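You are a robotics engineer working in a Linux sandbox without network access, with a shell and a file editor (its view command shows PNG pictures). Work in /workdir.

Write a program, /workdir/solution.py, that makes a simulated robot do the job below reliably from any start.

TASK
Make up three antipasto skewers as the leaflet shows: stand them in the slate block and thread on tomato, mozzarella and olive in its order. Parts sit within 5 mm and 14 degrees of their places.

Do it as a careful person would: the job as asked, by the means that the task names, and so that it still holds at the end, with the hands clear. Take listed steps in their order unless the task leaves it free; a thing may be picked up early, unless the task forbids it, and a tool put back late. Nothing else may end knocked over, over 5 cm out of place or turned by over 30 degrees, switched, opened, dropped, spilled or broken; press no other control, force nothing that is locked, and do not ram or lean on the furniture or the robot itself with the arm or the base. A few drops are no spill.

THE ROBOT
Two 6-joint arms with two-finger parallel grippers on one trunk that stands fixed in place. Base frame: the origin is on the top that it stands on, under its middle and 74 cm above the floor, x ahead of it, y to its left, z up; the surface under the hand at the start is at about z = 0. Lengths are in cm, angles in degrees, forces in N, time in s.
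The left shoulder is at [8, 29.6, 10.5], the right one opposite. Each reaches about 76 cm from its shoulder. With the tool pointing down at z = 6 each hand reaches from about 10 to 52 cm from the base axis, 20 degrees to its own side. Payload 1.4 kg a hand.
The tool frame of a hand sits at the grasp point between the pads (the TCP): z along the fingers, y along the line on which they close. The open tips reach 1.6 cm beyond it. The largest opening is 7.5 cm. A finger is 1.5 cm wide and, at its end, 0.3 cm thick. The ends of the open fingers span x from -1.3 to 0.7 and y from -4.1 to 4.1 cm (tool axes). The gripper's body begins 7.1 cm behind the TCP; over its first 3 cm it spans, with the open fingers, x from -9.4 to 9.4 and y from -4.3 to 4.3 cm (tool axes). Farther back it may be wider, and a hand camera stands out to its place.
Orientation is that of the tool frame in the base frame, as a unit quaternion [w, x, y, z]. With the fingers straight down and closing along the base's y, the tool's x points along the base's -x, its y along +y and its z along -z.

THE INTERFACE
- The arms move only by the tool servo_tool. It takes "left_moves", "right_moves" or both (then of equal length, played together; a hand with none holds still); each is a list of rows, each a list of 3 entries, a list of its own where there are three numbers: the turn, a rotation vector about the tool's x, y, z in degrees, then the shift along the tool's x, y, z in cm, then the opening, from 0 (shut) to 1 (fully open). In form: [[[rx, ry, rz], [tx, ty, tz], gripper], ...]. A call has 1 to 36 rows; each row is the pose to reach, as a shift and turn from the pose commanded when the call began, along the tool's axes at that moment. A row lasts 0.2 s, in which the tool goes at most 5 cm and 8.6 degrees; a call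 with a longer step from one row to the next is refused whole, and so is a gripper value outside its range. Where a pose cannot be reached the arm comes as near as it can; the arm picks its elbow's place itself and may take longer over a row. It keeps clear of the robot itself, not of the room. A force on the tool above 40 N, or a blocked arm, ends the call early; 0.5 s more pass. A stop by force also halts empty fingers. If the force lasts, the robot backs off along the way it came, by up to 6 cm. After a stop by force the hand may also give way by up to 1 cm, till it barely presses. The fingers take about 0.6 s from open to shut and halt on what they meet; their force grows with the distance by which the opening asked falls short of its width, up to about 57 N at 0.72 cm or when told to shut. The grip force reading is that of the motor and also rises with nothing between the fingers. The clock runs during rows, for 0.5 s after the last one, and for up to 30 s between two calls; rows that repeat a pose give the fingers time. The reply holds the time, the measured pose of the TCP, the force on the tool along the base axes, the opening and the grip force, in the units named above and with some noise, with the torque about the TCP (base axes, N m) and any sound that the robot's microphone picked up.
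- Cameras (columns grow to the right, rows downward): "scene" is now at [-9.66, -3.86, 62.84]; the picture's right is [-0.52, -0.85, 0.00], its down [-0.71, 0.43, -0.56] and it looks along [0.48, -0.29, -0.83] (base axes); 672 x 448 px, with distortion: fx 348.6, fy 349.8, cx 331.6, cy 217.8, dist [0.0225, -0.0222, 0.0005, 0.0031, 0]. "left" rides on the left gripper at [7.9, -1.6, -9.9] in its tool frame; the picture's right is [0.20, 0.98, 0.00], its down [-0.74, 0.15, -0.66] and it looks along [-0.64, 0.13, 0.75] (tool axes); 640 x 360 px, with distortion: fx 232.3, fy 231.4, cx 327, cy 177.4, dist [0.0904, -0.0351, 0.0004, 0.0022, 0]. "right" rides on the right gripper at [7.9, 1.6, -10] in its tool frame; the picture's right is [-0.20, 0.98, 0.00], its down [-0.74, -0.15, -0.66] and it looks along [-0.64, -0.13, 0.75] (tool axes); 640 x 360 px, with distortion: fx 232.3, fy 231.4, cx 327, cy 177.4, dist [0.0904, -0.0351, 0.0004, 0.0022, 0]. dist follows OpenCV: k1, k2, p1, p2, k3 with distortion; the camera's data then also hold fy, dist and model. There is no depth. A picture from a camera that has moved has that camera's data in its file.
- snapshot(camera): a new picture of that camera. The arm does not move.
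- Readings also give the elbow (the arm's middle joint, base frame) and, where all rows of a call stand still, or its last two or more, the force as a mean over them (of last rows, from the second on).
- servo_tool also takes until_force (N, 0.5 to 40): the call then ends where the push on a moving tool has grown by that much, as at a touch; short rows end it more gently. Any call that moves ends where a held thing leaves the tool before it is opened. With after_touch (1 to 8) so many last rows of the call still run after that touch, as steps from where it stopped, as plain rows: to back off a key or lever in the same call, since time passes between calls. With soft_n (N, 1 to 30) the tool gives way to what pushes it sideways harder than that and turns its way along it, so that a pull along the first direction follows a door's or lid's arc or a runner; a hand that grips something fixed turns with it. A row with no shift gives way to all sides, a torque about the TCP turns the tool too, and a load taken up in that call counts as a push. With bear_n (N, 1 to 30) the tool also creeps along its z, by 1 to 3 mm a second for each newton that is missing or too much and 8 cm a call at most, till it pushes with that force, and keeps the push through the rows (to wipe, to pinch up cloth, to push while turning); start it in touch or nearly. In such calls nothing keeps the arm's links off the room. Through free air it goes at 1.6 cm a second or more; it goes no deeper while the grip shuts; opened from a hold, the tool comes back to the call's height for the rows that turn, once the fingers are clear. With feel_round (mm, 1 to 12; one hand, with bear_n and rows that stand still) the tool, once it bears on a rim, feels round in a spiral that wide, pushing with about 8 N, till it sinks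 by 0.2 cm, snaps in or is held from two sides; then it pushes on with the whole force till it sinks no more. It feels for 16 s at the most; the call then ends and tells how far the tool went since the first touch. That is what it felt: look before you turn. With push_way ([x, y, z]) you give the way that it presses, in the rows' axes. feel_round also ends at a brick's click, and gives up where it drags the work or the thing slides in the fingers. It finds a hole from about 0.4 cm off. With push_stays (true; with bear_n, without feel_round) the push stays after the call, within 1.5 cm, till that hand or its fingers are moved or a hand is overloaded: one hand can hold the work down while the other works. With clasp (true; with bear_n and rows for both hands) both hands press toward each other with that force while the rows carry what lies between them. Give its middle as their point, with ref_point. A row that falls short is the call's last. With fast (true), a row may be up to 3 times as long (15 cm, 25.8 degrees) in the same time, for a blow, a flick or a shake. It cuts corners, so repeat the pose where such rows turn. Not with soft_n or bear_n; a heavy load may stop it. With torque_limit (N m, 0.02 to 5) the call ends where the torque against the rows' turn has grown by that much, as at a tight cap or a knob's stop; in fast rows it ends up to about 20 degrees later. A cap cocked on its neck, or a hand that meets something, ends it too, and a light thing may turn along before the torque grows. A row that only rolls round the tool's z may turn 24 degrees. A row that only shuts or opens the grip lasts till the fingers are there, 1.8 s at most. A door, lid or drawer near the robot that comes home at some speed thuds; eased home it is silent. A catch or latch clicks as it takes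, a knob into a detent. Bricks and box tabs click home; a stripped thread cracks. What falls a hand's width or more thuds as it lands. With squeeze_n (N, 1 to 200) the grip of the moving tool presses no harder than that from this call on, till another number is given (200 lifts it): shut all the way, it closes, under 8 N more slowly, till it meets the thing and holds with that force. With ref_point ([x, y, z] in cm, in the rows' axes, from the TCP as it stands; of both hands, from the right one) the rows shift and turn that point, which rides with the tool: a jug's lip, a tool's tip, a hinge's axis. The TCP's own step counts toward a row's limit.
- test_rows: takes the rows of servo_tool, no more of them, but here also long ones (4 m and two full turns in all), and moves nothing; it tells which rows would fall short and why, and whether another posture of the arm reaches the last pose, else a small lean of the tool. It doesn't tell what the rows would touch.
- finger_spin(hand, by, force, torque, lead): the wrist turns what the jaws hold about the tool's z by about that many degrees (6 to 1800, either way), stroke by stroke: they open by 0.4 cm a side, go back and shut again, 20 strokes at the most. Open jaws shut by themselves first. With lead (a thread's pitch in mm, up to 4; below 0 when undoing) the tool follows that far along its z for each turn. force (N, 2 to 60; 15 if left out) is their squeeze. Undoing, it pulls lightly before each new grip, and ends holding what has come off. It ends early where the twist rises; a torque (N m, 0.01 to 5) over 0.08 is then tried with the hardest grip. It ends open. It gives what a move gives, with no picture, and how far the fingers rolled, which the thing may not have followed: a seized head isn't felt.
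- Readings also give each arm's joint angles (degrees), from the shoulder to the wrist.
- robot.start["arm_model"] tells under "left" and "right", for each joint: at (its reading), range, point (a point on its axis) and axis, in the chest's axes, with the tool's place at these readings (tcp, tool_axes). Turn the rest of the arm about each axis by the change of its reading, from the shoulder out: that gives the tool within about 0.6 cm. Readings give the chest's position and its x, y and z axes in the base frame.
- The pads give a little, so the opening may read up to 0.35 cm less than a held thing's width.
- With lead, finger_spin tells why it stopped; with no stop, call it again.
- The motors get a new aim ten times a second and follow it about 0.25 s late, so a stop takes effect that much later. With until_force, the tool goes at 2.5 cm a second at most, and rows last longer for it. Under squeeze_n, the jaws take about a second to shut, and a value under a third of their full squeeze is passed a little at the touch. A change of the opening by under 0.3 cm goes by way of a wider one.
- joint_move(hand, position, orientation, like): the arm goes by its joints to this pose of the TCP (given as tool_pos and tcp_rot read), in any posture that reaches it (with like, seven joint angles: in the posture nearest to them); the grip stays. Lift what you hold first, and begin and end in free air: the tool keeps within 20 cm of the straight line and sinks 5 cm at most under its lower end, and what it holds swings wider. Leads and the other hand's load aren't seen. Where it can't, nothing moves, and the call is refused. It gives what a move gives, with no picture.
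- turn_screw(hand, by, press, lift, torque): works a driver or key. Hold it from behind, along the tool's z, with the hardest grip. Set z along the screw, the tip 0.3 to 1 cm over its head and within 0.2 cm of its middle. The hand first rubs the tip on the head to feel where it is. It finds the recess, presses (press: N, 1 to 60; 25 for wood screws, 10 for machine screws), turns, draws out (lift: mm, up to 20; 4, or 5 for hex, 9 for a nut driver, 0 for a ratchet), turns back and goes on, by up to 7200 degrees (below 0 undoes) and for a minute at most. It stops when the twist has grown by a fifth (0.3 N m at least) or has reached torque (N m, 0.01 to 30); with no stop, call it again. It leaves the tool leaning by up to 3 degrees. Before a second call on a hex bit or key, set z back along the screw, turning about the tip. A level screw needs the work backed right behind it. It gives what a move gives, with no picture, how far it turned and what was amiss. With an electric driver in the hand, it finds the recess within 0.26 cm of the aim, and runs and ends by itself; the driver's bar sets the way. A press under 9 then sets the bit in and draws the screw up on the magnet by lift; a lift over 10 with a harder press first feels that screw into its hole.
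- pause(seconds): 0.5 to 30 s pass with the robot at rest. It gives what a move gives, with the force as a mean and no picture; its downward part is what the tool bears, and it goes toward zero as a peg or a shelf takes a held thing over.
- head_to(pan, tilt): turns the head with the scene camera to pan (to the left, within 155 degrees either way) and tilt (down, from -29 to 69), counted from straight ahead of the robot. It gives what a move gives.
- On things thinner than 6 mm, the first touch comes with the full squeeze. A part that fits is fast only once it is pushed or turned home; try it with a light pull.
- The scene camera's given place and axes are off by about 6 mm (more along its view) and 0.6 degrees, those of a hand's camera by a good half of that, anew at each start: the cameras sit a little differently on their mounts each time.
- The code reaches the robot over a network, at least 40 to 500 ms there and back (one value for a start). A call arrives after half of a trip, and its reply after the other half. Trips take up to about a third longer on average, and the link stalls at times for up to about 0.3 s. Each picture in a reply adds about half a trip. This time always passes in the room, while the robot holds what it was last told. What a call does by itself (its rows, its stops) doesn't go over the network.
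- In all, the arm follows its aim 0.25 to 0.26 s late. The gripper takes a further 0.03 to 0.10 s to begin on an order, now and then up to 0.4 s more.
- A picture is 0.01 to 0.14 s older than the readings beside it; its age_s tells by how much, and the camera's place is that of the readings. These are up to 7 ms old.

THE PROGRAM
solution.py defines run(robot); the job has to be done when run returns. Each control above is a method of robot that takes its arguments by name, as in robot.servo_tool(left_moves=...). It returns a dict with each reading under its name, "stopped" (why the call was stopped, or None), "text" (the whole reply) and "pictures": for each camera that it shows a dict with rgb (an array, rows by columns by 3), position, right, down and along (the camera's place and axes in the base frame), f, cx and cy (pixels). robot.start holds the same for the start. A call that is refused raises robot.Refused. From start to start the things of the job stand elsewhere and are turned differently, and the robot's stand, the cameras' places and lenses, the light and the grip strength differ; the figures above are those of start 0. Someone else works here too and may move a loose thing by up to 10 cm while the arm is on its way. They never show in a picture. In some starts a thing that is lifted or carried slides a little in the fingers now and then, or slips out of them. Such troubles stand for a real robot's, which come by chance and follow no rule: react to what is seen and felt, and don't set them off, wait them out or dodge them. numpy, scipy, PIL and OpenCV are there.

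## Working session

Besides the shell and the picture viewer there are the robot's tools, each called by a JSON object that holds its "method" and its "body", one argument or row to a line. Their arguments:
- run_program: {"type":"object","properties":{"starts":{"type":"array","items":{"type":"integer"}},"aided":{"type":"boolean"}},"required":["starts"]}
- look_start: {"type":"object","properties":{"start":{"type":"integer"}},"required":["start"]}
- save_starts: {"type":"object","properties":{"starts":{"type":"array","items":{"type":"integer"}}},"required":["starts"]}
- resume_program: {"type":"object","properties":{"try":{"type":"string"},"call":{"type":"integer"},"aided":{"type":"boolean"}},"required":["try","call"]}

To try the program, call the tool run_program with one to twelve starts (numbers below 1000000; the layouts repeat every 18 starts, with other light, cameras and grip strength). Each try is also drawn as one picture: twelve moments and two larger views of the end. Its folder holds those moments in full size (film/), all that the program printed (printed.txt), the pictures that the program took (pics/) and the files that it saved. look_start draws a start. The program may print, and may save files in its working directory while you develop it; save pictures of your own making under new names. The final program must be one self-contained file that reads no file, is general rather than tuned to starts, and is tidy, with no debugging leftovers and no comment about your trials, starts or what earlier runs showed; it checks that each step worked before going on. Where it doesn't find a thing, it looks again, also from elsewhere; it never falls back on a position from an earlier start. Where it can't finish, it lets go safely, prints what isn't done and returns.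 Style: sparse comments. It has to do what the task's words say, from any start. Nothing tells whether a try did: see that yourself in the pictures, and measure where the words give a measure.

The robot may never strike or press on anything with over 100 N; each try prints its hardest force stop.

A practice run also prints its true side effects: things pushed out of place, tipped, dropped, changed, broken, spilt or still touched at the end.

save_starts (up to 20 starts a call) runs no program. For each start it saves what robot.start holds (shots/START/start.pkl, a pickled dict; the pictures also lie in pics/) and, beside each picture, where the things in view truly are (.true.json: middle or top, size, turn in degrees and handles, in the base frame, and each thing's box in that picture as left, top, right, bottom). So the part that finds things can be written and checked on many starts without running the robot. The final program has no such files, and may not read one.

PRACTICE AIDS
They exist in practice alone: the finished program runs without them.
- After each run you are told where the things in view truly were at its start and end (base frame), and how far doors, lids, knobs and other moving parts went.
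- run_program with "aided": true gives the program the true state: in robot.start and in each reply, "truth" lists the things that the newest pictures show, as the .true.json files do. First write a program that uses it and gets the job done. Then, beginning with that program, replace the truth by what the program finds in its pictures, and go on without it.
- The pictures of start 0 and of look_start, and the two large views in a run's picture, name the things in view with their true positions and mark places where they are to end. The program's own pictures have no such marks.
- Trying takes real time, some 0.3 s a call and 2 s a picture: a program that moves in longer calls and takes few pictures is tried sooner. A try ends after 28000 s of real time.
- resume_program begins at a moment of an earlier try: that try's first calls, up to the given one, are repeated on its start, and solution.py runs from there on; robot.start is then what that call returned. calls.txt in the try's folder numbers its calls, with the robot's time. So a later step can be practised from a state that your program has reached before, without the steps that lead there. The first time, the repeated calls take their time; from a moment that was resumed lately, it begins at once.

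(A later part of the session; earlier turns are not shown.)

```bash
cd /workdir; cat dev/p5_world.py dev/p6_eye.py
```

```text
# ---------------------------------------------------------------- what is in the way

WORK_RADIUS = 52.0
HOPELESS = -5.0
GROUNDS = ("table", "skewer", "slate")
HEAD_POST = np.array([0.0, 0, 4]), np.array([-13.0, 0, 60])


class Setback(Exception):
    """A step that did not work."""


def box_distance(points, size):
    d = np.abs(points - [0, 0, size[2] / 2]) - np.array(size) / 2
    return norm(np.maximum(d, 0)) + np.minimum(d.max(-1), 0)


def rod_distance(points, a, b):
    run, d = b - a, points - a
    t = np.clip(np.sum(d * run, -1) / (np.sum(run * run, -1) + 1e-9), 0, 1)
    return norm(d - t[..., None] * run)


def leaflet_distance(points):
    a, _, _, d = LEAFLET_FACE
    front = (points - a) @ unit(np.cross([1.0, 0, 0], d - a))
    back = (points - d) @ unit(np.cross(d - LEAFLET_FOOT[3], [1.0, 0, 0]))
    profile = np.maximum(np.maximum(front, back), points[..., 2] - d[2]) - 0.3
    side = np.abs(points[..., 0]) - abs(d[0])
    return np.hypot(np.maximum(profile, 0), np.maximum(side, 0)) + np.minimum(np.maximum(profile, side), 0)


class Piece:
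    """A piece of food by its centre and bore, or a skewer by its handle's end and its pin."""

    def __init__(self, kind, point, axis=UP, doubt=0.0, on=None):
        self.kind, self.point, self.axis = kind, np.array(point, float), unit(axis)
        self.doubt, self.on = doubt, on
        self.view = self.latest = None
        self.looks = self.sightings = self.failures = 0
        self.tried = []

    def along(self, distance):
        return self.point + np.multiply.outer(distance, self.axis)

    def seen_from(self, pose):
        return Piece(self.kind, pose.local(self.point), self.axis @ pose.R)

    def edges(self, eye):
        if self.kind == "skewer":
            sunk = max(BLOCKS[self.on][2] - self.point[2], 0.01) if self.on else 0
            return handle_edges(self.point, self.axis, eye, sunk)
        return food_edges(self.kind, self.point, self.axis, eye)

    def pixels(self, view, scale):
        """The outline in a view, scaled about its middle."""
        rim = view.project(self.edges(view.pose.p)[0])
        return rim.mean(0) + scale * (rim - rim.mean(0))

    def fitted(self, view, shift, swivel=0.01, slide=0.01, depth=0.01, blur=0.35, pivot=None,
               reaches=(7, 5, 3, 2, 2), shaded=False):
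        """The piece as a view shows it, and the fit. It may have shifted by so much, swivelled about the
        pivot, and slid along its axis and the line of sight; edges may seem off all round by the blur.
        A shaded piece's underside is left out."""
        pivot = self.point if pivot is None else pivot
        sight = unit(self.point - view.pose.p)
        view = view.seeking(self.kind, self.pixels(view, 0.6))
        used = unit(self.edges(view.pose.p)[0] - self.point)[:, 2] > -0.3 if shaded else slice(None)

        def moved(x):
            M = turn(x[3:6])
            return Piece(self.kind, pivot + M @ (self.along(x[6]) - pivot) + x[:3] + x[7] * sight, M @ self.axis, on=self.on)

        def outline(x):
            uv, normal = view.outline(*moved(x).edges(view.pose.p))
            normal *= np.sign(np.sum(normal * (uv - uv.mean(0)), 1))[:, None]
            return (uv + x[8] * normal)[used], normal[used]

        blur = 0.01 if self.kind == "skewer" else blur
        spread = np.r_[np.broadcast_to(shift, 3), np.broadcast_to(swivel, 3), slide, depth, blur]
        fit = Fit(view, outline, np.zeros(9), spread, reaches)
        return moved(fit.x), fit

    def rods(self):
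        if self.kind != "skewer":
            return [(self.point, self.point, max(SHAPES[self.kind][0], SHAPES[self.kind][2]))]
        return [(self.along(HANDLE_RADIUS), self.along(HANDLE_LENGTH), HANDLE_RADIUS),
                (self.point, self.along(SKEWER_LENGTH), 0.5)]


class Table:
    def __init__(self):
        self.plans, self.pieces, self.rods = {}, [], []

    def pose(self, name):
        return Pose.flat(*self.plans[name])

    def shift(self, move):
        """Moves all that is known but slate and holder, and what stands in them."""
        for name in {"board", "leaflet"} & set(self.plans):
            self.plans[name] = (move @ self.pose(name)).plan()
        for piece in self.pieces:
            if piece.on is None:
                piece.point = move(piece.point)

    def place(self, name, plan):
        """Gives a block a new plan; what stands in it goes along."""
        move = Pose.flat(*plan) @ self.pose(name).inv()
        for piece in self.pieces:
            if piece.on == name:
                piece.point, piece.axis = move(piece.point), move.R @ piece.axis
        self.plans[name] = plan

    def loose(self, kind):
        return [p for p in self.pieces if p.kind == kind and p.on != "slate"]

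    def standing(self, point):
        """The skewer in the slate under a point, and what is on it."""
        return [p for p in self.pieces if p.on == "slate" and norm((p.point - point)[:2]) < 2]

    def hull(self, name):
        if name == "leaflet":
            return self.pose(name)(np.r_[LEAFLET_FACE, LEAFLET_FOOT])
        x, y, z = BLOCKS[name]
        return self.pose(name)(box_corners([-x / 2, -y / 2, 0], [x / 2, y / 2, z]))

    def food_at(self, view, kind, uv):
        """The piece that best explains a blob: standing or lying, on the table or on a block."""
        found = []
        for axis in (UP, *about(2, np.arange(0, 180, 36.0))[:, :, 0]):
            for level in (0.0, BOARD[2], HOLDER[2], SLATE[2]):
                point = view.on_level(uv, level + half_height(kind, axis))
                if any(self.level(p) == level for p in ring(point, 1.5, 8)[0]):
                    piece, fit = Piece(kind, point, axis).fitted(view, [1, 1, 0.2], [0.01, 0.01, 20],
                                                                 reaches=(5, 3, 2, 2), shaded=kind == "mozzarella")
                    doubt = fit.surprise ** 2 + 2 * (self.level(piece.point) != level) + 2 * (axis[2] == 0)
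                    found.append((fit.count - doubt, piece, fit))
            _, piece, fit = max(found, key=lambda f: f[0])
            if kind != "olive" or fit.share > 0.93:
                break
        inside, outside = piece.pixels(view, 0.6), piece.pixels(view, 1.5)
        if (fit.count >= 13 and fit.share > 0.5 and view.share(inside, kind) > 0.5
                and view.share(outside, kind) < 0.35 and view.share(outside, *GROUNDS) > 0.5):
            gap = view.pose.p - piece.point
            piece.doubt = 0.009 * max(norm(gap), 18) * (norm(gap) / max(gap[2], 1)) ** 1.5
            return piece

    def take_stock(self, view, reach):
        """Brings the list of loose food within this reach of the camera up to date with a view."""
        source = view
        view = view.without([rod for p in self.pieces if p.on for rod in p.rods()],
                            [self.hull(name) for name in ("leaflet", "holder") if name in self.plans])
        for kind in SHAPES:
            known = self.loose(kind)
            found = [self.food_at(view, kind, uv) for uv in food_blobs(view, kind, reach)]
            found = [p for p in found if p and norm(p.point - self.pose("slate").p) < WORK_RADIUS]
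            for old, new in sorted(itertools.product(known, found), key=lambda k: norm((k[0].point - k[1].point)[:2])):
                gap = old.point - new.point
                if old in known and new in found and norm(gap[:2]) < 1.5 + 1.5 * max(old.doubt, new.doubt):
                    known.remove(old)
                    found.remove(new)
                    old.view, old.latest, old.sightings = source, new, old.sightings + 1
                    aside = norm(np.cross(gap, unit(new.point - view.pose.p)))
                    if new.doubt < 1.3 * old.doubt or aside > 0.8 + new.doubt:
                        old.point, old.doubt = new.point, new.doubt
            self.pieces += [Piece(kind, p.point, UP, p.doubt) for p in found]
            for piece in known:
                spot = piece.pixels(view, 0.7)
                grounds = GROUNDS if self.level(piece.point) == SLATE[2] else GROUNDS[:2]
                if (norm(piece.point - view.pose.p) < reach and view.shows(spot).all()
                        and view.share(spot, *grounds) - view.share(spot, kind) > 0.75):
                    self.pieces.remove(piece)

    def level(self, point):
        """Height of the surface at a place."""
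        for name, size in BLOCKS.items():
            if name in self.plans and np.all(np.abs(self.pose(name).local(point)[:2]) < np.array(size[:2]) / 2):
                return size[2]
        return 0.0

    def distance(self, points, skip=()):
        near = points[..., 2].copy()
        for name, size in BLOCKS.items():
            if name in self.plans:
                near = np.minimum(near, box_distance(self.pose(name).local(points), size))
        if "leaflet" in self.plans:
            near = np.minimum(near, leaflet_distance(self.pose("leaflet").local(points)) - 0.7)
        for a, b, r in self.rods + [rod for p in self.pieces if p not in skip for rod in p.rods()]:
            near = np.minimum(near, rod_distance(points, a, b) - r)
        return near


class Mover:
    """Plans and runs an arm's moves among the things on the table."""

    def __init__(self, arm, other, table):
        self.arm, self.other, self.table = arm, other, table
        self.random = np.random.default_rng(0)

    def distance(self, points, skip):
        """From the things, the head's post and the other arm."""
        near = np.minimum(self.table.distance(points, skip), rod_distance(points, *HEAD_POST) - 2.5)
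        near = np.minimum(near, rod_distance(points, np.zeros(3), 6 * UP) - 5.4)
        balls, sizes, _, _ = self.other.body(self.other.q, self.other.width)
        for ball, size in [*zip(balls[0, -9:], sizes[-9:]), *zip(balls[0, :-9:5], sizes[:-9:5] + 2.5)]:
            near = np.minimum(near, norm(points - ball) - size)
        return near

    def own_distance(self, points, shoulder, elbow):
        foot = self.arm.base * [1, 1, 0]
        return np.min([rod_distance(points, foot, self.arm.base) - 4.5, box_distance(points - foot, (7.5, 20.5, 1.6)),
                       rod_distance(points, shoulder[:, None], elbow[:, None]) - 3.5], 0)

    def room(self, q, width=None, skip=(), slack=0):
        """For each set of joint angles, the least clearance as a share of the wanted one: of the
        hand as it is, or of the empty hand with this opening."""
        arm = self.arm
        centres, radii, wanted, upper_arm = arm.body(q, width or max(arm.opening, arm.width), laden=not width)
        gaps = self.distance(centres, skip) - radii
        gaps[:, :-8] = np.minimum(gaps, (self.own_distance(centres, *upper_arm) - radii) / 2)[:, :-8]
        return np.where(arm.allows(np.atleast_2d(q), slack), 0, -9) + (gaps / wanted).min(1)

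    def sight_room(self, q, point):
        """For each set of joint angles, by how much the hand camera's line to a point clears all else."""
        arm = self.arm
        tool = arm.tool(q)
        spots = point + np.linspace(0.12, 0.9, 9)[:, None] * (tool.p + tool.R @ arm.mount.p - point)[:, None]
        skip = [p for p in self.table.pieces if norm((p.point - point)[:2]) < 2]
        return np.minimum(self.distance(spots, skip), self.own_distance(spots, *forward(q, arm.base)[2][:2]) - 1.5).min(1)

    def raised(self, q, by):
        tool = self.arm.tool(q)
        return np.clip(self.arm.reach(tool.p + by * UP, tool.R), self.arm.low, self.arm.high)

    def detours(self, start, goal):
        yield []
        step = self.arm.tool(goal).p[2] - self.arm.tool(start).p[2]
        for h in (2, 5, 9, 14, 20):
            first, last = self.raised(start, h + max(step, 0)), self.raised(goal, h + max(-step, 0))
            yield from ([first], [last], [first, last])
        for k in range(260):
            points = [self.raised(q, self.random.uniform(0, 16)) for q in (start, goal)]
            points.insert(1, self.raised((start + goal) / 2, self.random.uniform(5, 25)))
            spread = np.outer([0.3, 1, 0.3], [10, 15, 15, 15, 15, 15]) * (0.5 + k / 130)
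            yield list(np.clip(points + self.random.normal(0, spread), self.arm.low + 1, self.arm.high - 1))

    def route(self, goal):
        """Points of a way to the goal that nowhere comes closer to things than its ends have to."""
        arm = self.arm
        start = np.clip(arm.commanded(), arm.low, arm.high)
        best, found = -0.5, None
        for k, points in enumerate(self.detours(start, goal)):
            path = np.array([start] + arm.steps(points + [goal], 1.3, start))
            room = self.room(path, slack=4)
            gone = np.r_[0, np.cumsum(norm(np.diff(forward(path, arm.base)[0], axis=0)))]
            wanted = np.minimum(np.minimum(room[0] + gone / 10, room[-1] + (gone[-1] - gone) / 10), 2)
            margin = ((room - wanted) / np.maximum(wanted, 0.6)).min()
            if margin > best:
                best, found = margin, points + [goal]
            if best > -0.15 - k / 1000:
                break
        return found

    def choose(self, R, worth, *stations):
        """Of these attitudes the worthiest, by its index, in which the tool gets to its place at each
        station in turn without the robot meeting itself. None if there is none."""
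        arm = self.arm
        for _ in range(16):
            k = worth.argmax()
            if worth[k] < HOPELESS:
                break
            first, *rest = (arm.solve(places[k], R[k]) for places in stations)
            way = self.route(first)
            if way is not None:
                way = arm.steps(way)
                way = way[::-max(len(way) // 12, 1)][::-1] + [q + t * RUN_UP for q in rest for t in (-1, 0.7)]
                text = arm.robot.test_rows(**{arm.side + "_moves": arm.rows(way, arm.opening)})["text"]
                if "fall short" not in text:
                    return k
                note("    test", text)
            like = Rotation.from_matrix(R @ R[k].T).magnitude() / 0.3 + norm(stations[0] - stations[0][k]) / 10
            worth = worth - 0.6 * np.exp(-like ** 2)
            worth[k] = 2 * HOPELESS
        return None

    def escape(self):
        """Lifts the hand a little, or moves it aside where that gains room sooner."""
        arm, tool = self.arm, self.arm.tool()
        ways = attitude(*grid(np.arange(0, 360, 20.0), [90, 120, 150, 180]))[..., 2]
        rooms = [self.room([arm.reach(tool.p + d * way, tool.R) for way in ways], slack=4) for d in (1, 2, 4, 7)]
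        arm.straight(7 * ways[np.argmax(np.minimum(rooms, 3).mean(0) + 0.5 * ways[:, 2])])

    def swing(self, goal):
        """Travels to these joint angles, with the first joint turned aside if there is too little room."""
        goals = goal + np.outer([0, 5, -5, 10, -10, 20, -20, 30, -30], np.eye(6)[0])
        self.travel(goals[np.minimum(self.room(goals), 2.5).argmax()])

    def travel(self, goal):
        arm = self.arm
        points = self.route(goal)
        if points is None:
            raise Setback("no free way for the arm")
        arm.sync()
        path = []
        for q in points:
            path += arm.steps([q], 3.0, path[-1] if path else None) + [q]
        stopped = arm.play(path)
        if stopped:
            raise Setback("the arm was stopped on its way: " + stopped)


# ---------------------------------------------------------------- measuring with the hand camera

class Eye:
    """Keeps the arm's calibration and the places of slate and holder up to date, picture by picture."""

    MARKERS = ("slate", "holder")

    def __init__(self, arm, table):
        self.arm, self.table = arm, table
        self.n = len(CAL_SPREAD)
        self.cov = np.diag(np.r_[CAL_SPREAD, np.zeros(6)] ** 2)
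        self.cov[self.n:, self.n:] = np.kron([[1, 0.8], [0.8, 1]], 0.8 ** 2 * np.eye(3))
        # Whatever the joints' errors are, the read position is about right in the middle of the work.
        slate = table.pose("slate").p
        q = arm.solve(slate + 10 * UP, attitude(heading(slate - arm.base), 15))
        mix = np.eye(self.n + 6)
        mix[SHIFT, OFFSETS] = np.transpose([arm.tool(q).p - arm.tool(q, arm.cal + e).p for e in np.eye(self.n)[OFFSETS]])
        self.cov = mix @ self.cov @ mix.T
        self.locked = set()

    def span(self, name):
        k = self.n + 3 * self.MARKERS.index(name)
        return slice(k, k + 3)

    def forgetting(self, span, spread):
        cov = self.cov.copy()
        cov[span, :] = cov[:, span] = 0
        cov[span, span] = np.diag(np.square(spread))
        return cov

    def loosened(self, cov, by):
        return cov + np.diag(by ** 2 * (np.arange(len(cov)) < OFFSETS.stop))

    def camera(self, x):
        return self.arm.tool(cal=x[:self.n]) @ self.arm.eye(x[:self.n])

    def state(self):
        return np.concatenate([self.arm.cal] + [self.table.plans[name] for name in self.MARKERS])

    def fit(self, view, name, cov, start=None):
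        mean = self.state()
        points, tangents = edges_of(name, (mean if start is None else start)[self.span(name)], view)

        def outline(x):
            pose = Pose.flat(*x[self.span(name)])
            return view.at(self.camera(x)).outline(pose(points), tangents @ pose.R.T)

        return Fit(view, outline, mean, cov, (5, 3, 2, 2) if start is None else (8, 6, 4, 3, 2, 2), start)

    def rough(self, view, name, plan, cov):
        """The state that brings a marker to where the view shows it."""
        corners = box_corners(*np.outer([-0.5, 0.5], BLOCKS[name]) + [0, 0, BLOCKS[name][2] / 2])[1::2]
        uv, x, root = view.project(Pose.flat(*plan)(corners)), self.state(), np.linalg.cholesky(cov)

        def misses(e):
            y = x + root @ e
            return np.r_[e, (view.at(self.camera(y)).project(Pose.flat(*y[self.span(name)])(corners)) - uv).ravel() / 4]

        return x + root @ least_squares(misses, np.zeros(len(x)), max_nfev=6).x

    def search(self, view, name):
        """Fits of a marker from where its colour shows: as it stood, and then as if it had been moved."""
        old = self.table.plans[name]
        plan, score = find_block([view], BLOCKS[name], COLOURS[name], norm(GRID - old[:2]) < 14 + BLOCKS[name][0] / 2)
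        yaw = old[2] + wrap(plan[2] - old[2], 180)
        cases = (self.loosened(self.cov, 0.3), 30), (self.forgetting(self.span(name), [5, 5, 15]), 60)
        for cov, least in cases if score > 0.25 else ():
            for slide in ((0, 0), (-1.5, 0), (1.5, 0), (0, -1), (0, 1), (-3, 0), (3, 0), (-5, 0), (5, 0)):
                fit = self.fit(view, name, cov, self.rough(view, name, np.r_[Pose.flat(*plan)([*slide, 0])[:2], yaw], cov))
                if fit.surprise < 5 and fit.count > least:
                    yield fit

    def sight(self, view, name):
        """Corrects the state by a marker. Tells whether it matched, or None if too little of it shows."""
        view.pose = self.camera(self.state())
        fit = first = self.fit(view, name, self.cov)
        if fit.seen > 30 and fit.share < 0.88:
            for other in self.search(view, name):
                fit = max(fit, other, key=lambda f: f.merit)
                if fit.share > 0.88:
                    break
            note("      searched", name, fit.seen, fit.count, fit.x[self.span(name)] - self.table.plans[name])
        note("    sight", name, fit.seen, fit.count, round(fit.surprise, 1)) if fit.seen else None
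        if fit.count >= (10 if name in self.locked else 60) and fit.share > 0.78 and fit.surprise < 7:
            self.arm.cal, self.cov = fit.x[:self.n], (fit.cov + fit.cov.T) / 2
            self.locked.add(name)
            for each in self.MARKERS:
                self.table.place(each, fit.x[self.span(each)])
            return True
        return False if first.seen >= 20 and first.share < 0.5 else None

    def look(self, held=None):
        arm = self.arm
        arm.cal[BACKLASH] = 0
        self.cov = self.loosened(self.forgetting(BACKLASH, CAL_SPREAD[BACKLASH]), 0.02)
        view = arm.look()
        things = self.table.pieces + ([held.seen_from(arm.tool().inv())] if held else [])
        clear = view.without([rod for thing in things for rod in thing.rods()])
        view.sighted = {name: self.sight(clear, name) for name in self.MARKERS}
        view.pose = self.camera(self.state())
        return view
```

```bash
cd /workdir; sed -n 1,340p dev/p7_job.py
```

```text
# ---------------------------------------------------------------- the job

FOLDED = np.array([-32.0, 92.0, 80.0])
YAWS = np.arange(-100, 101, 10.0)
PITCHES = np.arange(-45, 56, 5.0)
# Where a thing is to sit in the tool frame, and how far up a skewer is held.
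PAD = np.array([-0.1, 0.0, 0.85])
SKEWER_HOLD = 8.6
PIN_TIP = SLATE_FLOOR + SKEWER_LENGTH
# Places in the hand camera's picture, right and down, at which a thing may be looked at, and what each costs.
SPOTS = np.array([[0, -0.33, 0], [0, -0.55, 0.2], [0, -0.1, 0.25], [-0.55, -0.4, 0.45], [0.55, -0.4, 0.45]])
# Offsets at which one try after the other seeks a hole or a pin.
PROBES = np.array([[0, 0, 0]] * 2 + list(about(2, np.arange(6) * 137.5)[:, :, 0]))


def opening_for(kind):
    return 3.0 if kind == "skewer" else 2 * SHAPES[kind][0] + 1.7


def lean_of(axis):
    """The pitch at which the tool holds this axis of its own frame upright."""
    return wrap(np.degrees(np.arctan2(-axis[..., 0], -axis[..., 2])), 180)


def resting(kind, axis):
    """The way a piece rests whose bore is about along this axis."""
    if abs(axis[2]) > 0.87:
        return UP
    return unit(axis * [1, 1, 0]) if kind == "olive" or abs(axis[2]) < 0.25 else axis


class Seat:
    """Where a piece is to come to rest, in or above a hole of the slate or the holder."""

    def __init__(self, table, kind, block, x, z):
        self.table, self.kind, self.block, self.spot = table, kind, block, [x, 0, z]

    def piece(self):
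        return Piece(self.kind, self.table.pose(self.block)(self.spot), on=self.block)

    def at(self, height):
        return np.r_[self.piece().point[:2], height]

    def release_height(self):
        """As low as food can be taken before the pin comes near the palm."""
        return max(self.spot[2] + 0.3, PIN_TIP - 6.0)


def recipe(table):
    seats = [Seat(table, "skewer", "slate", x, SLATE_FLOOR) for x in SLATE_HOLES]
    tops = dict.fromkeys(SLATE_HOLES, SLATE_FLOOR + HANDLE_LENGTH)
    for layer in LAYERS:
        for x, kind in zip(SLATE_HOLES, layer):
            seats.append(Seat(table, kind, "slate", x, tops[x] + SHAPES[kind][2]))
            tops[x] += 2 * SHAPES[kind][2]
    return seats


class Job:
    def __init__(self, robot):
        self.robot = robot
        self.arms = [Arm(robot, side) for side in ("left", "right")]
        self.table = Table()
        self.arm = self.mover = self.eye = self.held = None
        self.head_error = Pose.flat(0, 0, 0)
        self.cleared = []
        self.offered = False

    # ---- looking

    def head_view(self, pan):
        self.robot.head_to(pan=float(pan), tilt=54)
        view = View(self.robot.snapshot(camera="scene")["pictures"]["scene"])
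        post = [(np.zeros(3), 3 * UP, 6.5), (np.zeros(3), np.array([-9.0, 0, 40]), 3.0)]
        view = view.without([rod for arm in self.arms for rod in arm.rods()] + post, [arm.plate() for arm in self.arms])
        return self.anchored(view.at(self.head_error @ view.pose))

    def anchored(self, view):
        """A head view moved so that it shows the slate at its known place, if it shows it well."""
        table = self.table
        if "slate" in table.plans:
            fit = refine_plan(view.without([rod for p in table.pieces for rod in p.rods()]), "slate", table.plans["slate"], 1.5)
            note("    anchor", fit.count, fit.seen, fit.x - table.plans["slate"])
            if fit.count > 70 and fit.share > 0.7:
                view.pose, view.weight = table.pose("slate") @ Pose.flat(*fit.x).inv() @ view.pose, 1.0
        return view

    def find(self, name, views):
        table = self.table
        views = [v.without(hulls=[table.hull("leaflet")] if "leaflet" in table.plans else []) for v in views]
        if name == "leaflet":
            plan, score = find_leaflet(views)
        else:
            near = norm(GRID - table.plans["slate"][:2]) < 42 if name != "slate" else norm(GRID) < 70
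            plan, score = find_block(views, BLOCKS[name], COLOURS[name], near)
        fit, _ = max(((refine_plan(v, name, plan, 1.5), v.weight) for v in views), key=lambda f: f[0].merit * f[1])
        note("find", name, plan, round(score, 2), fit.x, round(fit.share, 2), fit.count)
        if score > 0.45 and fit.share > 0.45:
            table.plans[name] = fit.x

    def swing_aside(self, by, pan=0):
        """Turns the folded working arm, so that the head sees what it hid."""
        arm = self.arm
        toward = heading(self.table.pose("slate").p - arm.base)
        self.mover.swing(np.r_[toward + by * -np.sign(arm.base[1]), FOLDED, 0, 0])
        return self.head_view(heading(self.table.pose("slate").p + [10, 0, 0]) + pan)

    def survey(self):
        table = self.table
        self.find("leaflet", [self.head_view(pan) for pan in (-50, 0, 50)])
        for arm, other in itertools.permutations(self.arms):
            mover = Mover(arm, other, table)
            mover.escape()
            mover.swing(np.r_[arm.q[0], FOLDED, arm.q[4:]])
        views = [self.head_view(pan) for pan in (50, 0, -50)]
        table.plans.clear()
        for name in ("leaflet", "slate"):
            self.find(name, views)
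        if "slate" not in table.plans:
            raise Setback("the slate block was not found")
        self.arm, other = sorted(self.arms, key=lambda arm: norm(table.pose("slate").p - arm.base))
        self.mover = Mover(self.arm, other, table)
        views = [self.anchored(view) for view in views] + [self.swing_aside(by) for by in (50, -50)]
        for name in ("leaflet", "holder", "board"):
            table.plans.pop(name, None)
            self.find(name, views)
        if "holder" not in table.plans:
            raise Setback("the skewers were not found")
        table.pieces = [Piece("skewer", table.pose("holder")([x, 0, HOLDER_FLOOR]), on="holder") for x in HOLDER_HOLES]
        for view in views:
            table.take_stock(view, 125)
        self.eye = Eye(self.arm, table)

    def look(self, stock=False):
        view = self.eye.look(self.held)
        if stock:
            table = self.table
            if "board" in table.plans:
                clear = view.without([rod for p in table.pieces for rod in p.rods()])
                fit = refine_plan(clear, "board", table.plans["board"], 0.7)
                if fit.count > 55 and fit.share > 0.72:
                    table.plans["board"] = fit.x
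            table.take_stock(view.without(self.in_hand().rods()) if self.held else view, 45)
            audit(table)
        return view

    def view_from(self, point, distance, side, slant, stock=True):
        """Brings the hand camera before a point, to look at it from as nearly this side and slant as it can."""
        arm = self.arm
        out = heading(point - arm.base)
        yaws, pitches, spots = grid(np.arange(-180, 180, 12.0), np.arange(-30, 56, 5.0), range(len(SPOTS)))
        R, rays = attitude(out + yaws, pitches), unit(np.c_[SPOTS[spots, :2], np.ones(len(spots))])
        places = point - np.einsum("nij,nj->ni", R, arm.mount(distance * rays))
        sights = np.einsum("nij,nj->ni", R, rays @ arm.mount.R.T)
        q = arm.solve(places, R)
        able = arm.allows(q)
        R, places, q = R[able], places[able], q[able]
        worth = -(angle(sights, attitude(out + side, slant)[:, 2]) / 50 + SPOTS[spots, 2] + np.abs(yaws - side) / 400)[able]
        if able.any():
            room = self.mover.room(q)
            worth += np.minimum(room, 2) - 9 * (room < 1) + np.clip(self.mover.sight_room(q, point) - 1.2, -3, 0)
        k = self.mover.choose(R, worth, places) if able.any() else None
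        if k is None:
            raise Setback("there is no room to look")
        self.mover.travel(q[k])
        return self.look(stock)

    def calibrate(self):
        table = self.table
        first = table.pose("slate")
        slate, holder = first.p, table.pose("holder").p
        views = [(slate, 34, 0, 37), (slate, 29, -55, 37), (slate, 29, 55, 37), ((slate + holder) / 2, 31, 0, 52)]
        good = 0
        for view in views + [(slate, 38, side, 47) for side in (30, -30, 70, -70)]:
            with contextlib.suppress(Setback):
                good += good < 4 and self.view_from(*view, stock=False).sighted["slate"] is True
        if good < 2:
            raise Setback("the hand camera could not make out the slate")
        self.head_error = table.pose("slate") @ first.inv()
        table.shift(self.head_error)
        audit(table)

    def examine(self, piece):
        """Finds how a piece's bore runs, by its dark mouth or by a lying olive's outline. Tells whether it did."""
        misses = 0
        for side, slant in ((0, 30), (75, 45), (-75, 45), (40, 55), (-40, 55), (0, 57)):
            view = self.view_from(piece.point, 21, side, slant)
            if piece.view is not view and self.track(view, piece, 0.6) is None:
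                misses += 1
                if misses == 2 or piece not in self.table.pieces:
                    raise self.lost(piece)
                continue
            shown = piece.latest if piece.view is view else piece
            axis, dark = find_bore(view, shown)
            note("examine", piece.kind, piece.view is view, piece.point, axis, round(dark, 2), shown.axis, true_near(piece.kind, piece.point))
            keep("examine", view, kind=piece.kind, point=shown.point, axis=axis if dark > 0.75 else shown.axis)
            lying = piece.view is view and abs(shown.axis[2]) < 0.5
            if dark > 0.75 or lying:
                piece.axis = resting(piece.kind, shown.axis if lying and (dark < 0.75 or abs(axis[2]) < 0.87) else axis)
                return True
        return False

    def lost(self, piece):
        if piece.on is None and piece in self.table.pieces:
            self.table.pieces.remove(piece)
        return Setback(f"the {piece.kind} is no longer where it was")

    def track(self, view, piece, spread, rise=0.0):
        """Follows a piece in a close view. Gives how much too high it seems, as the arm may be off here,
        or None if it is gone."""
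        kind = piece.kind
        if kind == "skewer":
            rest = piece.point[2]
            new, fit = piece.fitted(view, [spread, spread, 0.01])
        else:
            rest = self.table.level(piece.point) + half_height(kind, piece.axis)
            guess = np.r_[piece.point[:2], rest + rise]
            if piece.view is view:
                sight = unit(piece.latest.point - view.pose.p)
                guess = view.pose.p + sight * (sight @ (guess - view.pose.p))
            lying = kind == "olive" and abs(piece.axis[2]) < 0.5
            new, fit = Piece(kind, guess, piece.axis).fitted(view, spread, [0.01, 0.01, 10 if lying else 0.01],
                                                             depth=0.3, blur=0.6, shaded=not lying)
        coloured = kind == "skewer" or view.share(new.pixels(view, 0.6), kind) > 0.4
        note("track", piece.kind, fit.count, fit.seen, coloured, new.point - piece.point, new.point, angle(new.axis, piece.axis).round(), true_near(piece.kind, piece.point))
        keep("track", view, kind=piece.kind, point=new.point, axis=new.axis, on=piece.on)
        if piece not in self.table.pieces or fit.seen >= 12 and (fit.share < 0.5 or not coloured):
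            return None
        if fit.count < 12:
            return rise
        piece.point, piece.axis = np.r_[new.point[:2], rest], new.axis
        return np.clip(new.point[2] - rest, -0.35, 0.8)

    def is_there(self, view, piece, within):
        """Whether the view shows a piece at its place."""
        new, fit = piece.fitted(view, 0.15, reaches=(5, 3, 2, 2), shaded=piece.kind != "skewer")
        coloured = view.share(piece.pixels(view, 0.5), piece.kind) > 0.5
        note("there", piece.kind, fit.count, round(fit.share, 2), coloured, new.point - piece.point, true_near(piece.kind, piece.point))
        keep("there", view, kind=piece.kind, point=new.point, axis=new.axis, on=piece.on)
        return coloured and fit.count >= 8 and fit.share > 0.65 and norm(new.point - piece.point) < within

    # ---- planning grasps

    def rooms(self, points, R, width, skip, back=(0,), up=(), slack=0):
        """The least room of tool poses, also when drawn back along the fingers or lifted."""
        spots = [points - b * R[..., 2] + 0.3 * UP for b in back] + [points + u * UP for u in up]
        return np.min([self.mover.room(self.arm.solve(p, R), width, skip, slack) for p in spots], 0)

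    def grasp_point(self, piece):
        return piece.along(SKEWER_HOLD if piece.kind == "skewer" else 0.0)

    def grasp_room(self, piece, R, slack=0):
        lift = (2.5, 5.5) if piece.kind == "skewer" else (2.5,)
        return self.rooms(self.grasp_point(piece) - R @ PAD, R, opening_for(piece.kind), [piece], (0, 1.5, 3.5, 7), lift, slack)

    def square_grasps(self, piece):
        """Attitudes in which the fingers close level and across a piece's bore."""
        out = heading(piece.point - self.arm.base)
        yaws = out + YAWS if abs(piece.axis[2]) > 0.87 else heading(piece.axis) + np.array([0.0, 180])
        return attitude(*grid(yaws, PITCHES))

    def odd_grasps(self, piece):
        """Attitudes of any kind in which the arm reaches a piece."""
        yaws, pitches, rolls = self.mover.random.uniform([-180, -45, -20], [180, 58, 20], (100000, 3)).T
        R = attitude(yaws, pitches) @ about(2, rolls)
        return R[self.arm.allows(self.arm.solve(self.grasp_point(piece) - R @ PAD, R))][:2500]

    def rated(self, piece, R):
        """Room, lean and worth of grasps, which is less with the wrist turned or the arm stretched."""
        q, room = self.arm.solve(self.grasp_point(piece) - R @ PAD, R), self.grasp_room(piece, R)
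        worth = np.minimum(room, 1.2) - np.abs(q[:, 5]) / 250 + np.minimum(q[:, 2] - 36, 0) / 30
        for tried in piece.tried:
            worth -= 0.6 * np.exp(-(Rotation.from_matrix(R @ tried.T).magnitude() / 0.4) ** 2)
        return room, lean_of(piece.axis @ R), worth

    def deliveries(self, seat, lean):
        """Attitudes to bring a thing held with this lean to its seat, their worth, and the tool's
        highest and lowest place there."""
        if seat.kind == "skewer":
            point = seat.piece().along(norm(self.held.point - PAD) if self.held else SKEWER_HOLD)
            up = (2.5, 5)
        else:
            point = seat.at(seat.release_height())
            up = PIN_TIP - point[2] + np.array([-2, 2, 4.5])
        R = attitude(heading(point - self.arm.base) + YAWS, np.full(len(YAWS), lean))
        low = point - R @ PAD
        room = self.rooms(low, R, opening_for(seat.kind), self.table.standing(point), (0, 3, 6), up)
        return R, np.minimum(room, 1.5) - np.abs(YAWS) / 150 - 9 * (room < 0.6), low + up[-1] * UP, low

    def delivery(self, seat):
        R, *rest = self.deliveries(seat, lean_of(self.held.axis))
        k = self.mover.choose(R, *rest)
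        if k is None:
            raise Setback(f"the {self.held.kind} sits badly in the hand")
        return R[k]

    def direct_grasps(self, piece, seat):
        """Attitudes to take a piece straight to its seat, and their worth."""
        R = self.square_grasps(piece)
        room, lean, worth = self.rated(piece, R)
        worth -= np.abs(lean - 18) / 50
        worth[(room < 0.5) | (lean < 4) | (lean > 41) | (abs(piece.axis[2]) < 0.87)] = -9
        for step in set(np.round(lean[worth > HOPELESS] / 5)):
            worth[np.round(lean / 5) == step] += min(self.deliveries(seat, 5 * step)[1].max(), 1.0)
        return R, worth

    def moving_grasps(self, piece):
        """Attitudes to move a piece, if possible so that it can be stood up, and their worth."""
        R = np.r_[self.square_grasps(piece), self.odd_grasps(piece)]
        room, lean, worth = self.rated(piece, R)
        skew = np.abs(R[..., 1] @ piece.axis)
        worth += np.where((lean > -58) & (lean < 61) & (skew < 0.26), 2 - np.abs(lean - 10) / 60, 0)
        return R, worth - np.abs(R[:, 2, 1]) - np.minimum(skew, 1 - skew) - 9 * (room < 0.1)

    def grasp(self, piece, R, worth):
        """The best of these attitudes that the robot agrees to, or None."""
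        places = self.grasp_point(piece) - R @ PAD
        k = self.mover.choose(R, worth, places - 7 * R[..., 2], places)
        if k is not None:
            note("  grasp", piece.kind, piece.point, "lean", lean_of(piece.axis @ R[k]).round(), "pitch", lean_of(R[k][2]).round(), "yaw", wrap(heading(R[k][:, 1]) - 90 - heading(piece.point - self.arm.base)).round(), worth[k].round(2))
        return None if k is None else R[k]

    def parking(self):
        """A free spot and a tool pose to set the held thing down, standing if the hand can turn it so."""
        arm, table, held = self.arm, self.table, self.held
        spots = list(self.cleared)
        if "board" in table.plans:
            spots += list(table.pose("board")([[x, y, BOARD[2]] for x in (-6, 0, 6) for y in (-6, 0, 6)]))
        yaws, pitches = grid(YAWS[::2], PITCHES)
        tilt = np.degrees(np.arccos(np.abs(attitude(yaws, pitches) @ held.axis)[:, 2]))
        yaws, pitches, tilt = (v[(tilt < 17) | (tilt > 80)] for v in (yaws, pitches, tilt))
        options = []
        for spot in spots:
            R = attitude(heading(spot - arm.base) + yaws, pitches)
            places = spot + np.outer(half_height(held.kind, R @ held.axis), UP) - R @ held.point
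            room = self.rooms(places, R, opening_for(held.kind), [], (0, 3, 7), (3,))
            free = min(norm(p.point - spot) for p in table.pieces)
            worth = (np.minimum(room, 1.2) - 12 * (room < 0.4) - 12 * (free < 4.5) + min(free, 8) / 10
```

```bash
cd /workdir; sed -n 340,670p dev/p7_job.py; cat dev/xbase.py dev/build.py; cat tmp/ed.py tmp/sum.py
```

```text
            worth = (np.minimum(room, 1.2) - 12 * (room < 0.4) - 12 * (free < 4.5) + min(free, 8) / 10
                     + np.where(tilt < 17, 3 - tilt / 12, 0) - np.abs(yaws) / 250 - abs(norm(spot - arm.base) - 33) / 40)
            options.append((R, worth, places))
        R, worth, places = joined(options)
        k = self.mover.choose(R, worth, places + 4 * UP, places)
        if k is None:
            raise Setback(f"there is no room to put the {held.kind} down")
        note("parking", worth[k].round(2), places[k], R[k] @ held.axis, held.axis)
        return Pose(places[k], R[k])

    # ---- handling

    def hold(self, piece):
        self.held = piece
        rods = piece.rods() if piece else []
        self.arm.load = np.array([[*p, r] for a, b, r in rods
                                  for p in np.linspace(a, b, 1 + int(norm(b - a)))]).reshape(-1, 4)

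    def in_hand(self):
        return self.held.seen_from(self.arm.tool().inv())

    def feel(self):
        """Checks by the fingers' opening that the thing is still held."""
        kind = self.held.kind
        if self.arm.width < (0.07 if kind == "skewer" else SHAPES[kind][0]):
            self.hold(None)
            raise Setback(f"the {kind} is not in the hand")

    def regard(self, fresh=False):
        """Looks at the held thing and corrects where it sits in the hand."""
        self.feel()
        view = self.look()
        tool, seen, kind, looks = self.arm.tool(), self.in_hand(), self.held.kind, self.held.looks
        # Food stands out before the fingers, which hide only a part of its outline.
        whole, shown = (view, 1.0) if kind == "skewer" else (view.unmasked(), 0.8)
        if fresh:
            new, fit = seen.fitted(whole, 0.2, 1.5, 0.1, depth=0.2, pivot=tool(PAD))
        else:
            new, fit = seen.fitted(whole, 0.1, 0.5, 0.05, pivot=tool(PAD), reaches=(4, 3, 2, 2))
        sight = unit(seen.point - view.pose.p)
        depth = (new.point - seen.point) @ sight
        new.point -= sight * depth * looks / (looks + 1)
        if fit.share < 0.8 * shown:
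            other, trial = self.slid(whole, seen)
            if trial.merit > 1.4 * fit.merit and (kind != "skewer" or trial.share > 0.84):
                note("SLID", kind, fit.count, fit.seen, trial.count, trial.seen, other.point - seen.point, angle(other.axis, seen.axis).round())
                new, fit, looks = other, trial, -1
        note("  regard", kind, round(fit.share, 2), fit.count, "moved", tool.R.T @ (new.point - seen.point), "depth", round(depth, 2), "at", tool.local(new.point), self.arm.width)
        keep("held", view, kind=kind, point=new.point, axis=new.axis, tool=(tool.p, tool.R))
        if fit.share > 0.55 * shown:
            self.hold(new.seen_from(tool))
            self.held.looks = looks + 1
        return view

    def slid(self, view, seen):
        """The best fit of the held thing from other places between the pads."""
        tool = self.arm.tool()
        if seen.kind == "skewer":
            starts = [Piece(seen.kind, tool(PAD) + M @ (seen.along(s) - tool(PAD)), M @ seen.axis)
                      for s in np.arange(-4, 2.1, 0.6) for M in (turn(a * tool.R[:, 1]) for a in range(-16, 17, 4))]
        else:
            starts = [Piece(seen.kind, tool(PAD + [x, 0, z]), seen.axis)
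                      for x, z in zip(*grid(np.linspace(-1.4, 1.4, 8), np.linspace(-1.2, 1.2, 7)))]
        fits = [start.fitted(view, 0.15, 1.5, 0.2, pivot=tool(PAD), reaches=(5, 3, 2, 2)) for start in starts]
        return max(fits, key=lambda f: f[1].merit - f[1].surprise)

    def pick(self, piece, R):
        arm, kind = self.arm, piece.kind
        arm.opening, rise = opening_for(kind), 0.0
        piece.tried.append(R)
        self.mover.travel(arm.solve(self.grasp_point(piece) - R @ PAD - 7 * R[:, 2], R))
        for back, spread in ((2.5, 0.4), (0, 0.25)):
            before = heading(piece.axis)
            rise = self.track(self.look(stock=True), piece, spread, rise)
            if rise is None:
                raise self.lost(piece)
            if abs(piece.axis[2]) < 0.5:
                R = about(2, wrap(heading(piece.axis) - before, 180)) @ R
            if self.grasp_room(piece, R[None], slack=3)[0] < -0.3:
                raise Setback(f"something is in the way of the {kind}")
            goal = self.grasp_point(piece) + rise * UP - R @ PAD - back * R[:, 2]
            stopped = arm.straight(goal - arm.tool().p) if back else arm.settle(Pose(goal, R), within=0.12, tries=3)
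            if stopped:
                raise Setback(f"the hand was stopped before the {kind}: {stopped}")
        arm.grip(0, squeeze_n=200 if kind == "skewer" else 10)
        self.hold(piece.seen_from(arm.tool().shifted(-rise * UP)))
        self.feel()
        self.table.pieces.remove(piece)
        if kind != "skewer":
            self.cleared.append(np.r_[piece.point[:2], self.table.level(piece.point)])
        arm.straight((5.5 if kind == "skewer" else 4) * UP, 0.8)
        self.regard(fresh=True)

    def align(self, R, target, within):
        """Settles the held thing, upright, at a point that target() gives anew after each look."""
        arm = self.arm
        for k in range(7):
            axis = R @ self.held.axis
            upright = swing(axis, UP * np.sign(axis[2])) @ R
            pose = Pose(target() - upright @ self.held.point, upright)
            if self.rooms(pose.p, pose.R, arm.width + 0.1, self.table.standing(target()))[0] < 0.2:
                raise Setback(f"the {self.held.kind} sits badly in the hand")
            if norm(pose(self.held.point) - self.in_hand().point) > 2.5 or angle(upright[:, 2], arm.tool().R[:, 2]) > 6:
                self.mover.travel(arm.reach(pose.p + 2 * UP, pose.R))
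            arm.settle(pose, self.held.point, within * 0.7)
            view = self.regard()
            if view.sighted["slate"] is False:
                raise Setback("the slate is no longer where it was")
            miss = self.in_hand().point - target()
            note("align", miss, true_offset(self.held.kind, self.in_hand(), target(), view))
            if norm(miss[:2]) < within + 0.015 * k and abs(miss[2]) < 0.4:
                return view
        raise Setback(f"the {self.held.kind} could not be lined up")

    def let_go(self, away):
        arm = self.arm
        arm.sync()
        arm.grip(opening_for(self.held.kind))
        self.hold(None)
        arm.straight(away)

    def put_down(self):
        arm = self.arm
        pose = self.parking()
        self.mover.travel(arm.solve(pose.p + 4 * UP, pose.R))
        self.look(stock=True)
        self.regard()
        arm.settle(pose.shifted(1.4 * UP), within=0.3, tries=1)
        arm.straight(-1.7 * UP, 0.3, until_force=5)
        self.feel()
        piece = self.in_hand()
        piece.axis, piece.doubt, piece.sightings = resting(piece.kind, piece.axis), 1.0, 1
        self.let_go(5 * UP)
        self.table.pieces.append(piece)

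    def put_back(self):
        """Stands the held skewer in a free hole of the holder."""
        seats = [Seat(self.table, "skewer", "holder", x, HOLDER_FLOOR) for x in HOLDER_HOLES]
        free = [s for s in seats if all(norm(p.point - s.piece().point) > 2 for p in self.table.pieces)]
        seat = max(free, key=lambda s: self.deliveries(s, lean_of(self.held.axis))[1].max())
        self.stand(seat)
        self.table.pieces.append(seat.piece())

    def stand(self, seat):
        arm, R, top = self.arm, self.delivery(seat), BLOCKS[seat.block][2]
        for offset in 0.15 * PROBES:
            self.align(R, lambda: seat.at(top + 0.55) + offset, 0.05)
            self.offered = seat.block == "slate"
            stopped = arm.straight(-2.5 * UP, 0.3, until_force=7)
            self.feel()
            view = self.look()
            starts = [Piece("skewer", seat.piece().along(z), on=seat.block) for z in np.arange(0, 2.2, 0.35)]
            seen, fit = max((s.fitted(view, 0.1, slide=0.2, reaches=(4, 3, 2, 2)) for s in starts), key=lambda f: f[1].share)
            note("down", bool(stopped), self.in_hand().point - seat.piece().point, seen.point - seat.piece().point, fit.count, fit.seen)
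            keep("down", view, kind="skewer", point=seen.point, axis=seen.axis, on=seat.block)
            if fit.share > 0.6 and seen.point[2] < top - 0.8:
                return self.let_go(-7 * arm.tool().R[:, 2])
            self.touched(view, top)
        raise Setback("the skewer would not go into its hole")

    def touched(self, view, height):
        """Corrects the held thing's distance from the camera by a touch at a known height, and backs off."""
        seen, looks = self.in_hand(), self.held.looks
        sight = unit(seen.point - view.pose.p)
        if abs(height - seen.point[2]) < 0.7:
            seen.point += sight * 0.8 * (seen.point[2] - height)
            note("touched", height, self.in_hand().point[2], seen.point - self.in_hand().point)
            self.hold(seen.seen_from(self.arm.tool()))
            self.held.looks = looks + 10
        self.arm.sync()
        self.arm.straight(2.5 * UP, 0.8)
        self.regard()

    def thread(self, seat):
        arm, kind, R = self.arm, seat.kind, self.delivery(seat)
        touch = PIN_TIP + SHAPES[kind][2]
        for _ in range(2):
            self.align(R, lambda: seat.at(touch + 0.7), 0.08)
            self.offered = True
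            stopped = arm.straight(-2.8 * UP, 0.3, until_force=6)
            view = self.regard()
            note("onto", bool(stopped), self.in_hand().point[2] - touch, arm.force, true_near(kind, self.in_hand().point))
            if self.in_hand().point[2] < touch - 1.3:
                arm.sync()
                stopped = arm.straight((seat.release_height() - self.in_hand().point[2]) * UP, 0.5, until_force=6)
                note("lowered", bool(stopped), self.in_hand().point[2], arm.force)
                return self.let_go(-7 * arm.tool().R[:, 2])
            self.touched(view, touch)
        raise Setback(f"the {kind} would not go onto the pin")

    def search(self, kind):
        """Looks for a kind of piece with the head, and then with the hand round the slate."""
        table = self.table
        for by, pan in itertools.product((50, -50), (0, 45, -45)):
            if not table.loose(kind):
                table.take_stock(self.swing_aside(by, pan), 125)
        for x, y in itertools.product((0, -18, 18), (10, -10, 24, -24)):
            if not table.loose(kind):
                with contextlib.suppress(Setback):
                    self.view_from(table.pose("slate")([x, y, 1.5]), 30, 0, 30)
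        if not table.loose(kind):
            raise Setback(f"no {kind} was found")

    def fetch(self, seat):
        """Takes up the handiest piece for a seat, after moving it if it lies badly."""
        kind = seat.kind
        for _ in range(4):
            self.search(kind)
            piece = max(self.table.loose(kind), key=lambda p: (max(self.direct_grasps(p, seat)[1].max(), -1)
                                                               - 2 * p.failures - 3 * (p.sightings == 0)))
            piece.failures += 1
            known = kind == "skewer" or self.examine(piece)
            R = self.grasp(piece, *self.direct_grasps(piece, seat)) if known else None
            if R is not None:
                return self.pick(piece, R)
            R = self.grasp(piece, *self.moving_grasps(piece))
            if R is None:
                raise Setback(f"there is no room to grasp the {kind}")
            self.pick(piece, R)
            self.put_down()
        raise Setback(f"the {kind} could not be taken well")

    def regroup(self, again):
        """After a setback: lifts the hand clear, looks things over and lets go of what it holds,
        though of a skewer only if it has failed with that again."""
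        arm, table = self.arm, self.table
        arm.sync()
        with contextlib.suppress(Setback):
            if self.held:
                self.feel()
        if not self.held:
            arm.grip(max(arm.width + 1, 3.5))
        arm.straight(np.clip(22 - arm.tool().p[2], 1, 12) * UP)
        if not self.held:
            for by in (50, -50):
                table.take_stock(self.swing_aside(by), 125)
            audit(table)
        with contextlib.suppress(Setback):
            self.view_from(table.pose("slate").p, 34, 0, 37)
        if self.held:
            self.regard()
            if self.held.kind != "skewer":
                self.put_down()
            elif again:
                self.put_back()

    def seated(self, seat):
        """Whether the piece has come to its seat, seen from here or else from other sides."""
        piece = seat.piece()
        self.table.pieces.append(piece)
        for side in (None, 0, 60, -60):
            with contextlib.suppress(Setback):
                middle = piece.along(2 * (piece.kind == "skewer"))
                if self.is_there(self.look() if side is None else self.view_from(middle, 24, side, 57, False), piece, 0.6):
                    return True
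        self.table.pieces.remove(piece)
        return False

    def place(self, seat):
        self.offered, trouble = False, None
        for attempt in range(10):
            try:
                if trouble:
                    self.regroup(again=attempt % 2 == 0)
                if not self.offered or self.held:
                    if not self.held:
                        self.fetch(seat)
                    self.stand(seat) if seat.kind == "skewer" else self.thread(seat)
                self.offered = False
                if self.seated(seat):
                    note("PLACED", seat.kind, seat.spot)
                    return
                raise Setback(f"the {seat.kind} did not stay in its place")
            except Setback as why:
                note("SETBACK", why)
                trouble = why
        raise trouble

    def inspect(self):
        """The threaded pieces that no last look shows in their place."""
        unseen = [p for p in self.table.pieces if p.on == "slate" and p.kind != "skewer"]
        for side in (0, 50, -50, 90, -90):
            if unseen:
                with contextlib.suppress(Setback):
                    view = self.view_from(self.table.pose("slate").p + 8 * UP, 27, side, 62, stock=False)
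                    for piece in list(unseen):
                        nearer = [p for p in self.table.pieces if norm(p.point - view.pose.p) < norm(piece.point - view.pose.p)]
                        clear = view.without([rod for p in nearer if p.kind != "skewer" for rod in p.rods()])
                        if clear.share(piece.pixels(view, 0.6), piece.kind) > 0.5:
                            unseen.remove(piece)
                    note("inspect", len(unseen))
        return unseen

    def withdraw(self):
        """Sets down what is held and folds the arm away."""
        for release in (self.put_back, self.put_down, lambda: self.let_go(5 * UP)):
            with contextlib.suppress(Setback):
                if self.held and (self.held.kind == "skewer" or release != self.put_back):
                    release()
        for by in (-50, 50, 0):
            with contextlib.suppress(Setback):
                self.swing_aside(by)
                return

    def run(self):
        seats = recipe(self.table)
        try:
            self.survey()
            self.calibrate()
            while seats:
                self.place(seats[0])
                del seats[0]
            unseen = self.inspect()
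            if unseen:
                raise Setback("the last look did not show in place: " + ", ".join(p.kind for p in unseen))
            print("All three skewers are made up.")
            note("DONE")
        except (Setback, self.robot.Refused) as why:
            print("Not done:", why)
            note("NOT DONE", why)
            for seat in seats:
                print(f"  still missing: {seat.kind} at hole {SLATE_HOLES.index(seat.spot[0]) + 1}")
        if self.mover:
            self.withdraw()


import pickle, traceback, time
np.set_printoptions(precision=2, suppress=True, linewidth=200, legacy="1.25")
OUT = open("out.txt", "w"); KEEP = []; TRUTHS = []
def note(*a):
    print(SPY.n, *a, file=OUT, flush=True)
def keep(tag, view, **k):
    KEEP.append(dict(tag=tag, n=SPY.n, shot=SPY.shots, pose=(view.pose.p, view.pose.R), truth=SPY.truth, hidden=np.packbits(view.hidden > 0), **{a: copy.deepcopy(b) for a, b in k.items()}))
class Spy:
    shots = 0
    def __init__(s, r):
        s.r, s.start, s.Refused, s.n, s.truth, s.last = r, r.start, r.Refused, 0, r.start.get("truth"), None
    def __getattr__(s, name):
        def call(**k):
            s.n += 1; s.shots += name == 'snapshot'
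            res = getattr(s.r, name)(**k)
            s.truth = res.get("truth") or s.truth
            if name != "snapshot": s.last = res
            else: TRUTHS.append((s.n, s.truth))
            if res.get("stopped") and "as was asked" not in res["stopped"]: note("   CALL", name, "stopped:", res["stopped"])
            if "sound" in res.get("text", "") or "heard" in res.get("text", ""): note("   SOUND", [l for l in res["text"].split("\n") if "sound" in l or "heard" in l])
            return res
        return call
def true_things(name=None):
    t = SPY.truth or []; t = t["things"] if isinstance(t, dict) else t
    return [x for x in t if name is None or name in x["name"]]
def true_near(name, p):
    L = [t for t in true_things(name) if "tub" not in t["name"] and "jar" not in t["name"]]
    if not L: return None
    t = min(L, key=lambda t: norm(np.array(t["centre"]) - p))
    return np.array(t["centre"]), t["tilt"]
def true_offset(kind, seen, target, view):
    if kind == "skewer" or not true_things("skewer") or not true_near(kind, seen.point): return ""
    f, tilt = true_near(kind, seen.point); s, _ = true_near("skewer", np.r_[target[:2], 7.7])
    F = about(2, heading(seen.point - view.pose.p)); d = f - s - 6.7 * UP; mine = seen.point - np.r_[target[:2], 14.4]
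    return "TRUE off", (d @ F), "err", (mine - d) @ F, tilt
def audit(table):
    if not SPY.truth: return
    out = []
    for name in table.plans:
        t = true_things(name)
        if t: out.append((name, table.plans[name][:2] - t[0]["centre"][:2], round(wrap(table.plans[name][2] - t[0]["yaw"], 90), 1)))
    bad = [(p.kind, p.point, p.point - true_near(p.kind, p.point)[0]) for p in table.pieces if not p.on and p.kind != "skewer" and true_near(p.kind, p.point) and norm(p.point - true_near(p.kind, p.point)[0]) > 1.2]
    note("      audit", *["%s %s %s" % o for o in out], [len(table.loose(k)) for k in SHAPES])
def run(robot):
    global SPY
    SPY = Spy(robot)
    t0 = time.process_time()
    try:
        Job(SPY).run()
    except Exception:
        note(traceback.format_exc())
    note("cpu", time.process_time() - t0, "pictures", SPY.shots)
    pickle.dump(KEEP, open("keep.pkl", "wb")); pickle.dump(TRUTHS, open("truths.pkl", "wb"))
import sys,glob
parts=sorted(glob.glob('/workdir/dev/p[0-9]_*.py'))+['/workdir/dev/'+a for a in sys.argv[1:]]
open('/workdir/solution.py','w').write(''.join(open(f).read() for f in parts))
class F:
    def __init__(s,p): s.p='/workdir/dev/'+p; s.s=open(s.p).read()
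    def sub(s,a,b):
        assert s.s.count(a)==1,(a,s.s.count(a)); s.s=s.s.replace(a,b); return s
    def block(s,a,b,new):
        assert s.s.count(a)==1,(a,s.s.count(a))
        i=s.s.index(a); j=s.s.index(b,i+1) if b else len(s.s); s.s=s.s[:i]+new+s.s[j:]; return s
    def save(s): open(s.p,'w').write(s.s)
import sys,glob,re
for d in sorted(glob.glob('/workdir/runs/%s_start*'%sys.argv[1]),key=lambda s:int(s.split('start')[1])):
    L=open(d+'/out.txt').read().split('\n')
    print('==',d.split('/')[-1],'placed',sum('PLACED' in l for l in L),[l for l in L if ' cpu ' in l], 'aligns',sum(' align ' in l for l in L))
    for i,l in enumerate(L):
        if re.search(r'SETBACK|SLID|CALL|SOUND|touched|parking|Error|Setback:|PLACED.*False|MOVED|TURNED| test |NOT ',l): print('   ',l[:int(sys.argv[2]) if len(sys.argv)>2 else 170])
```

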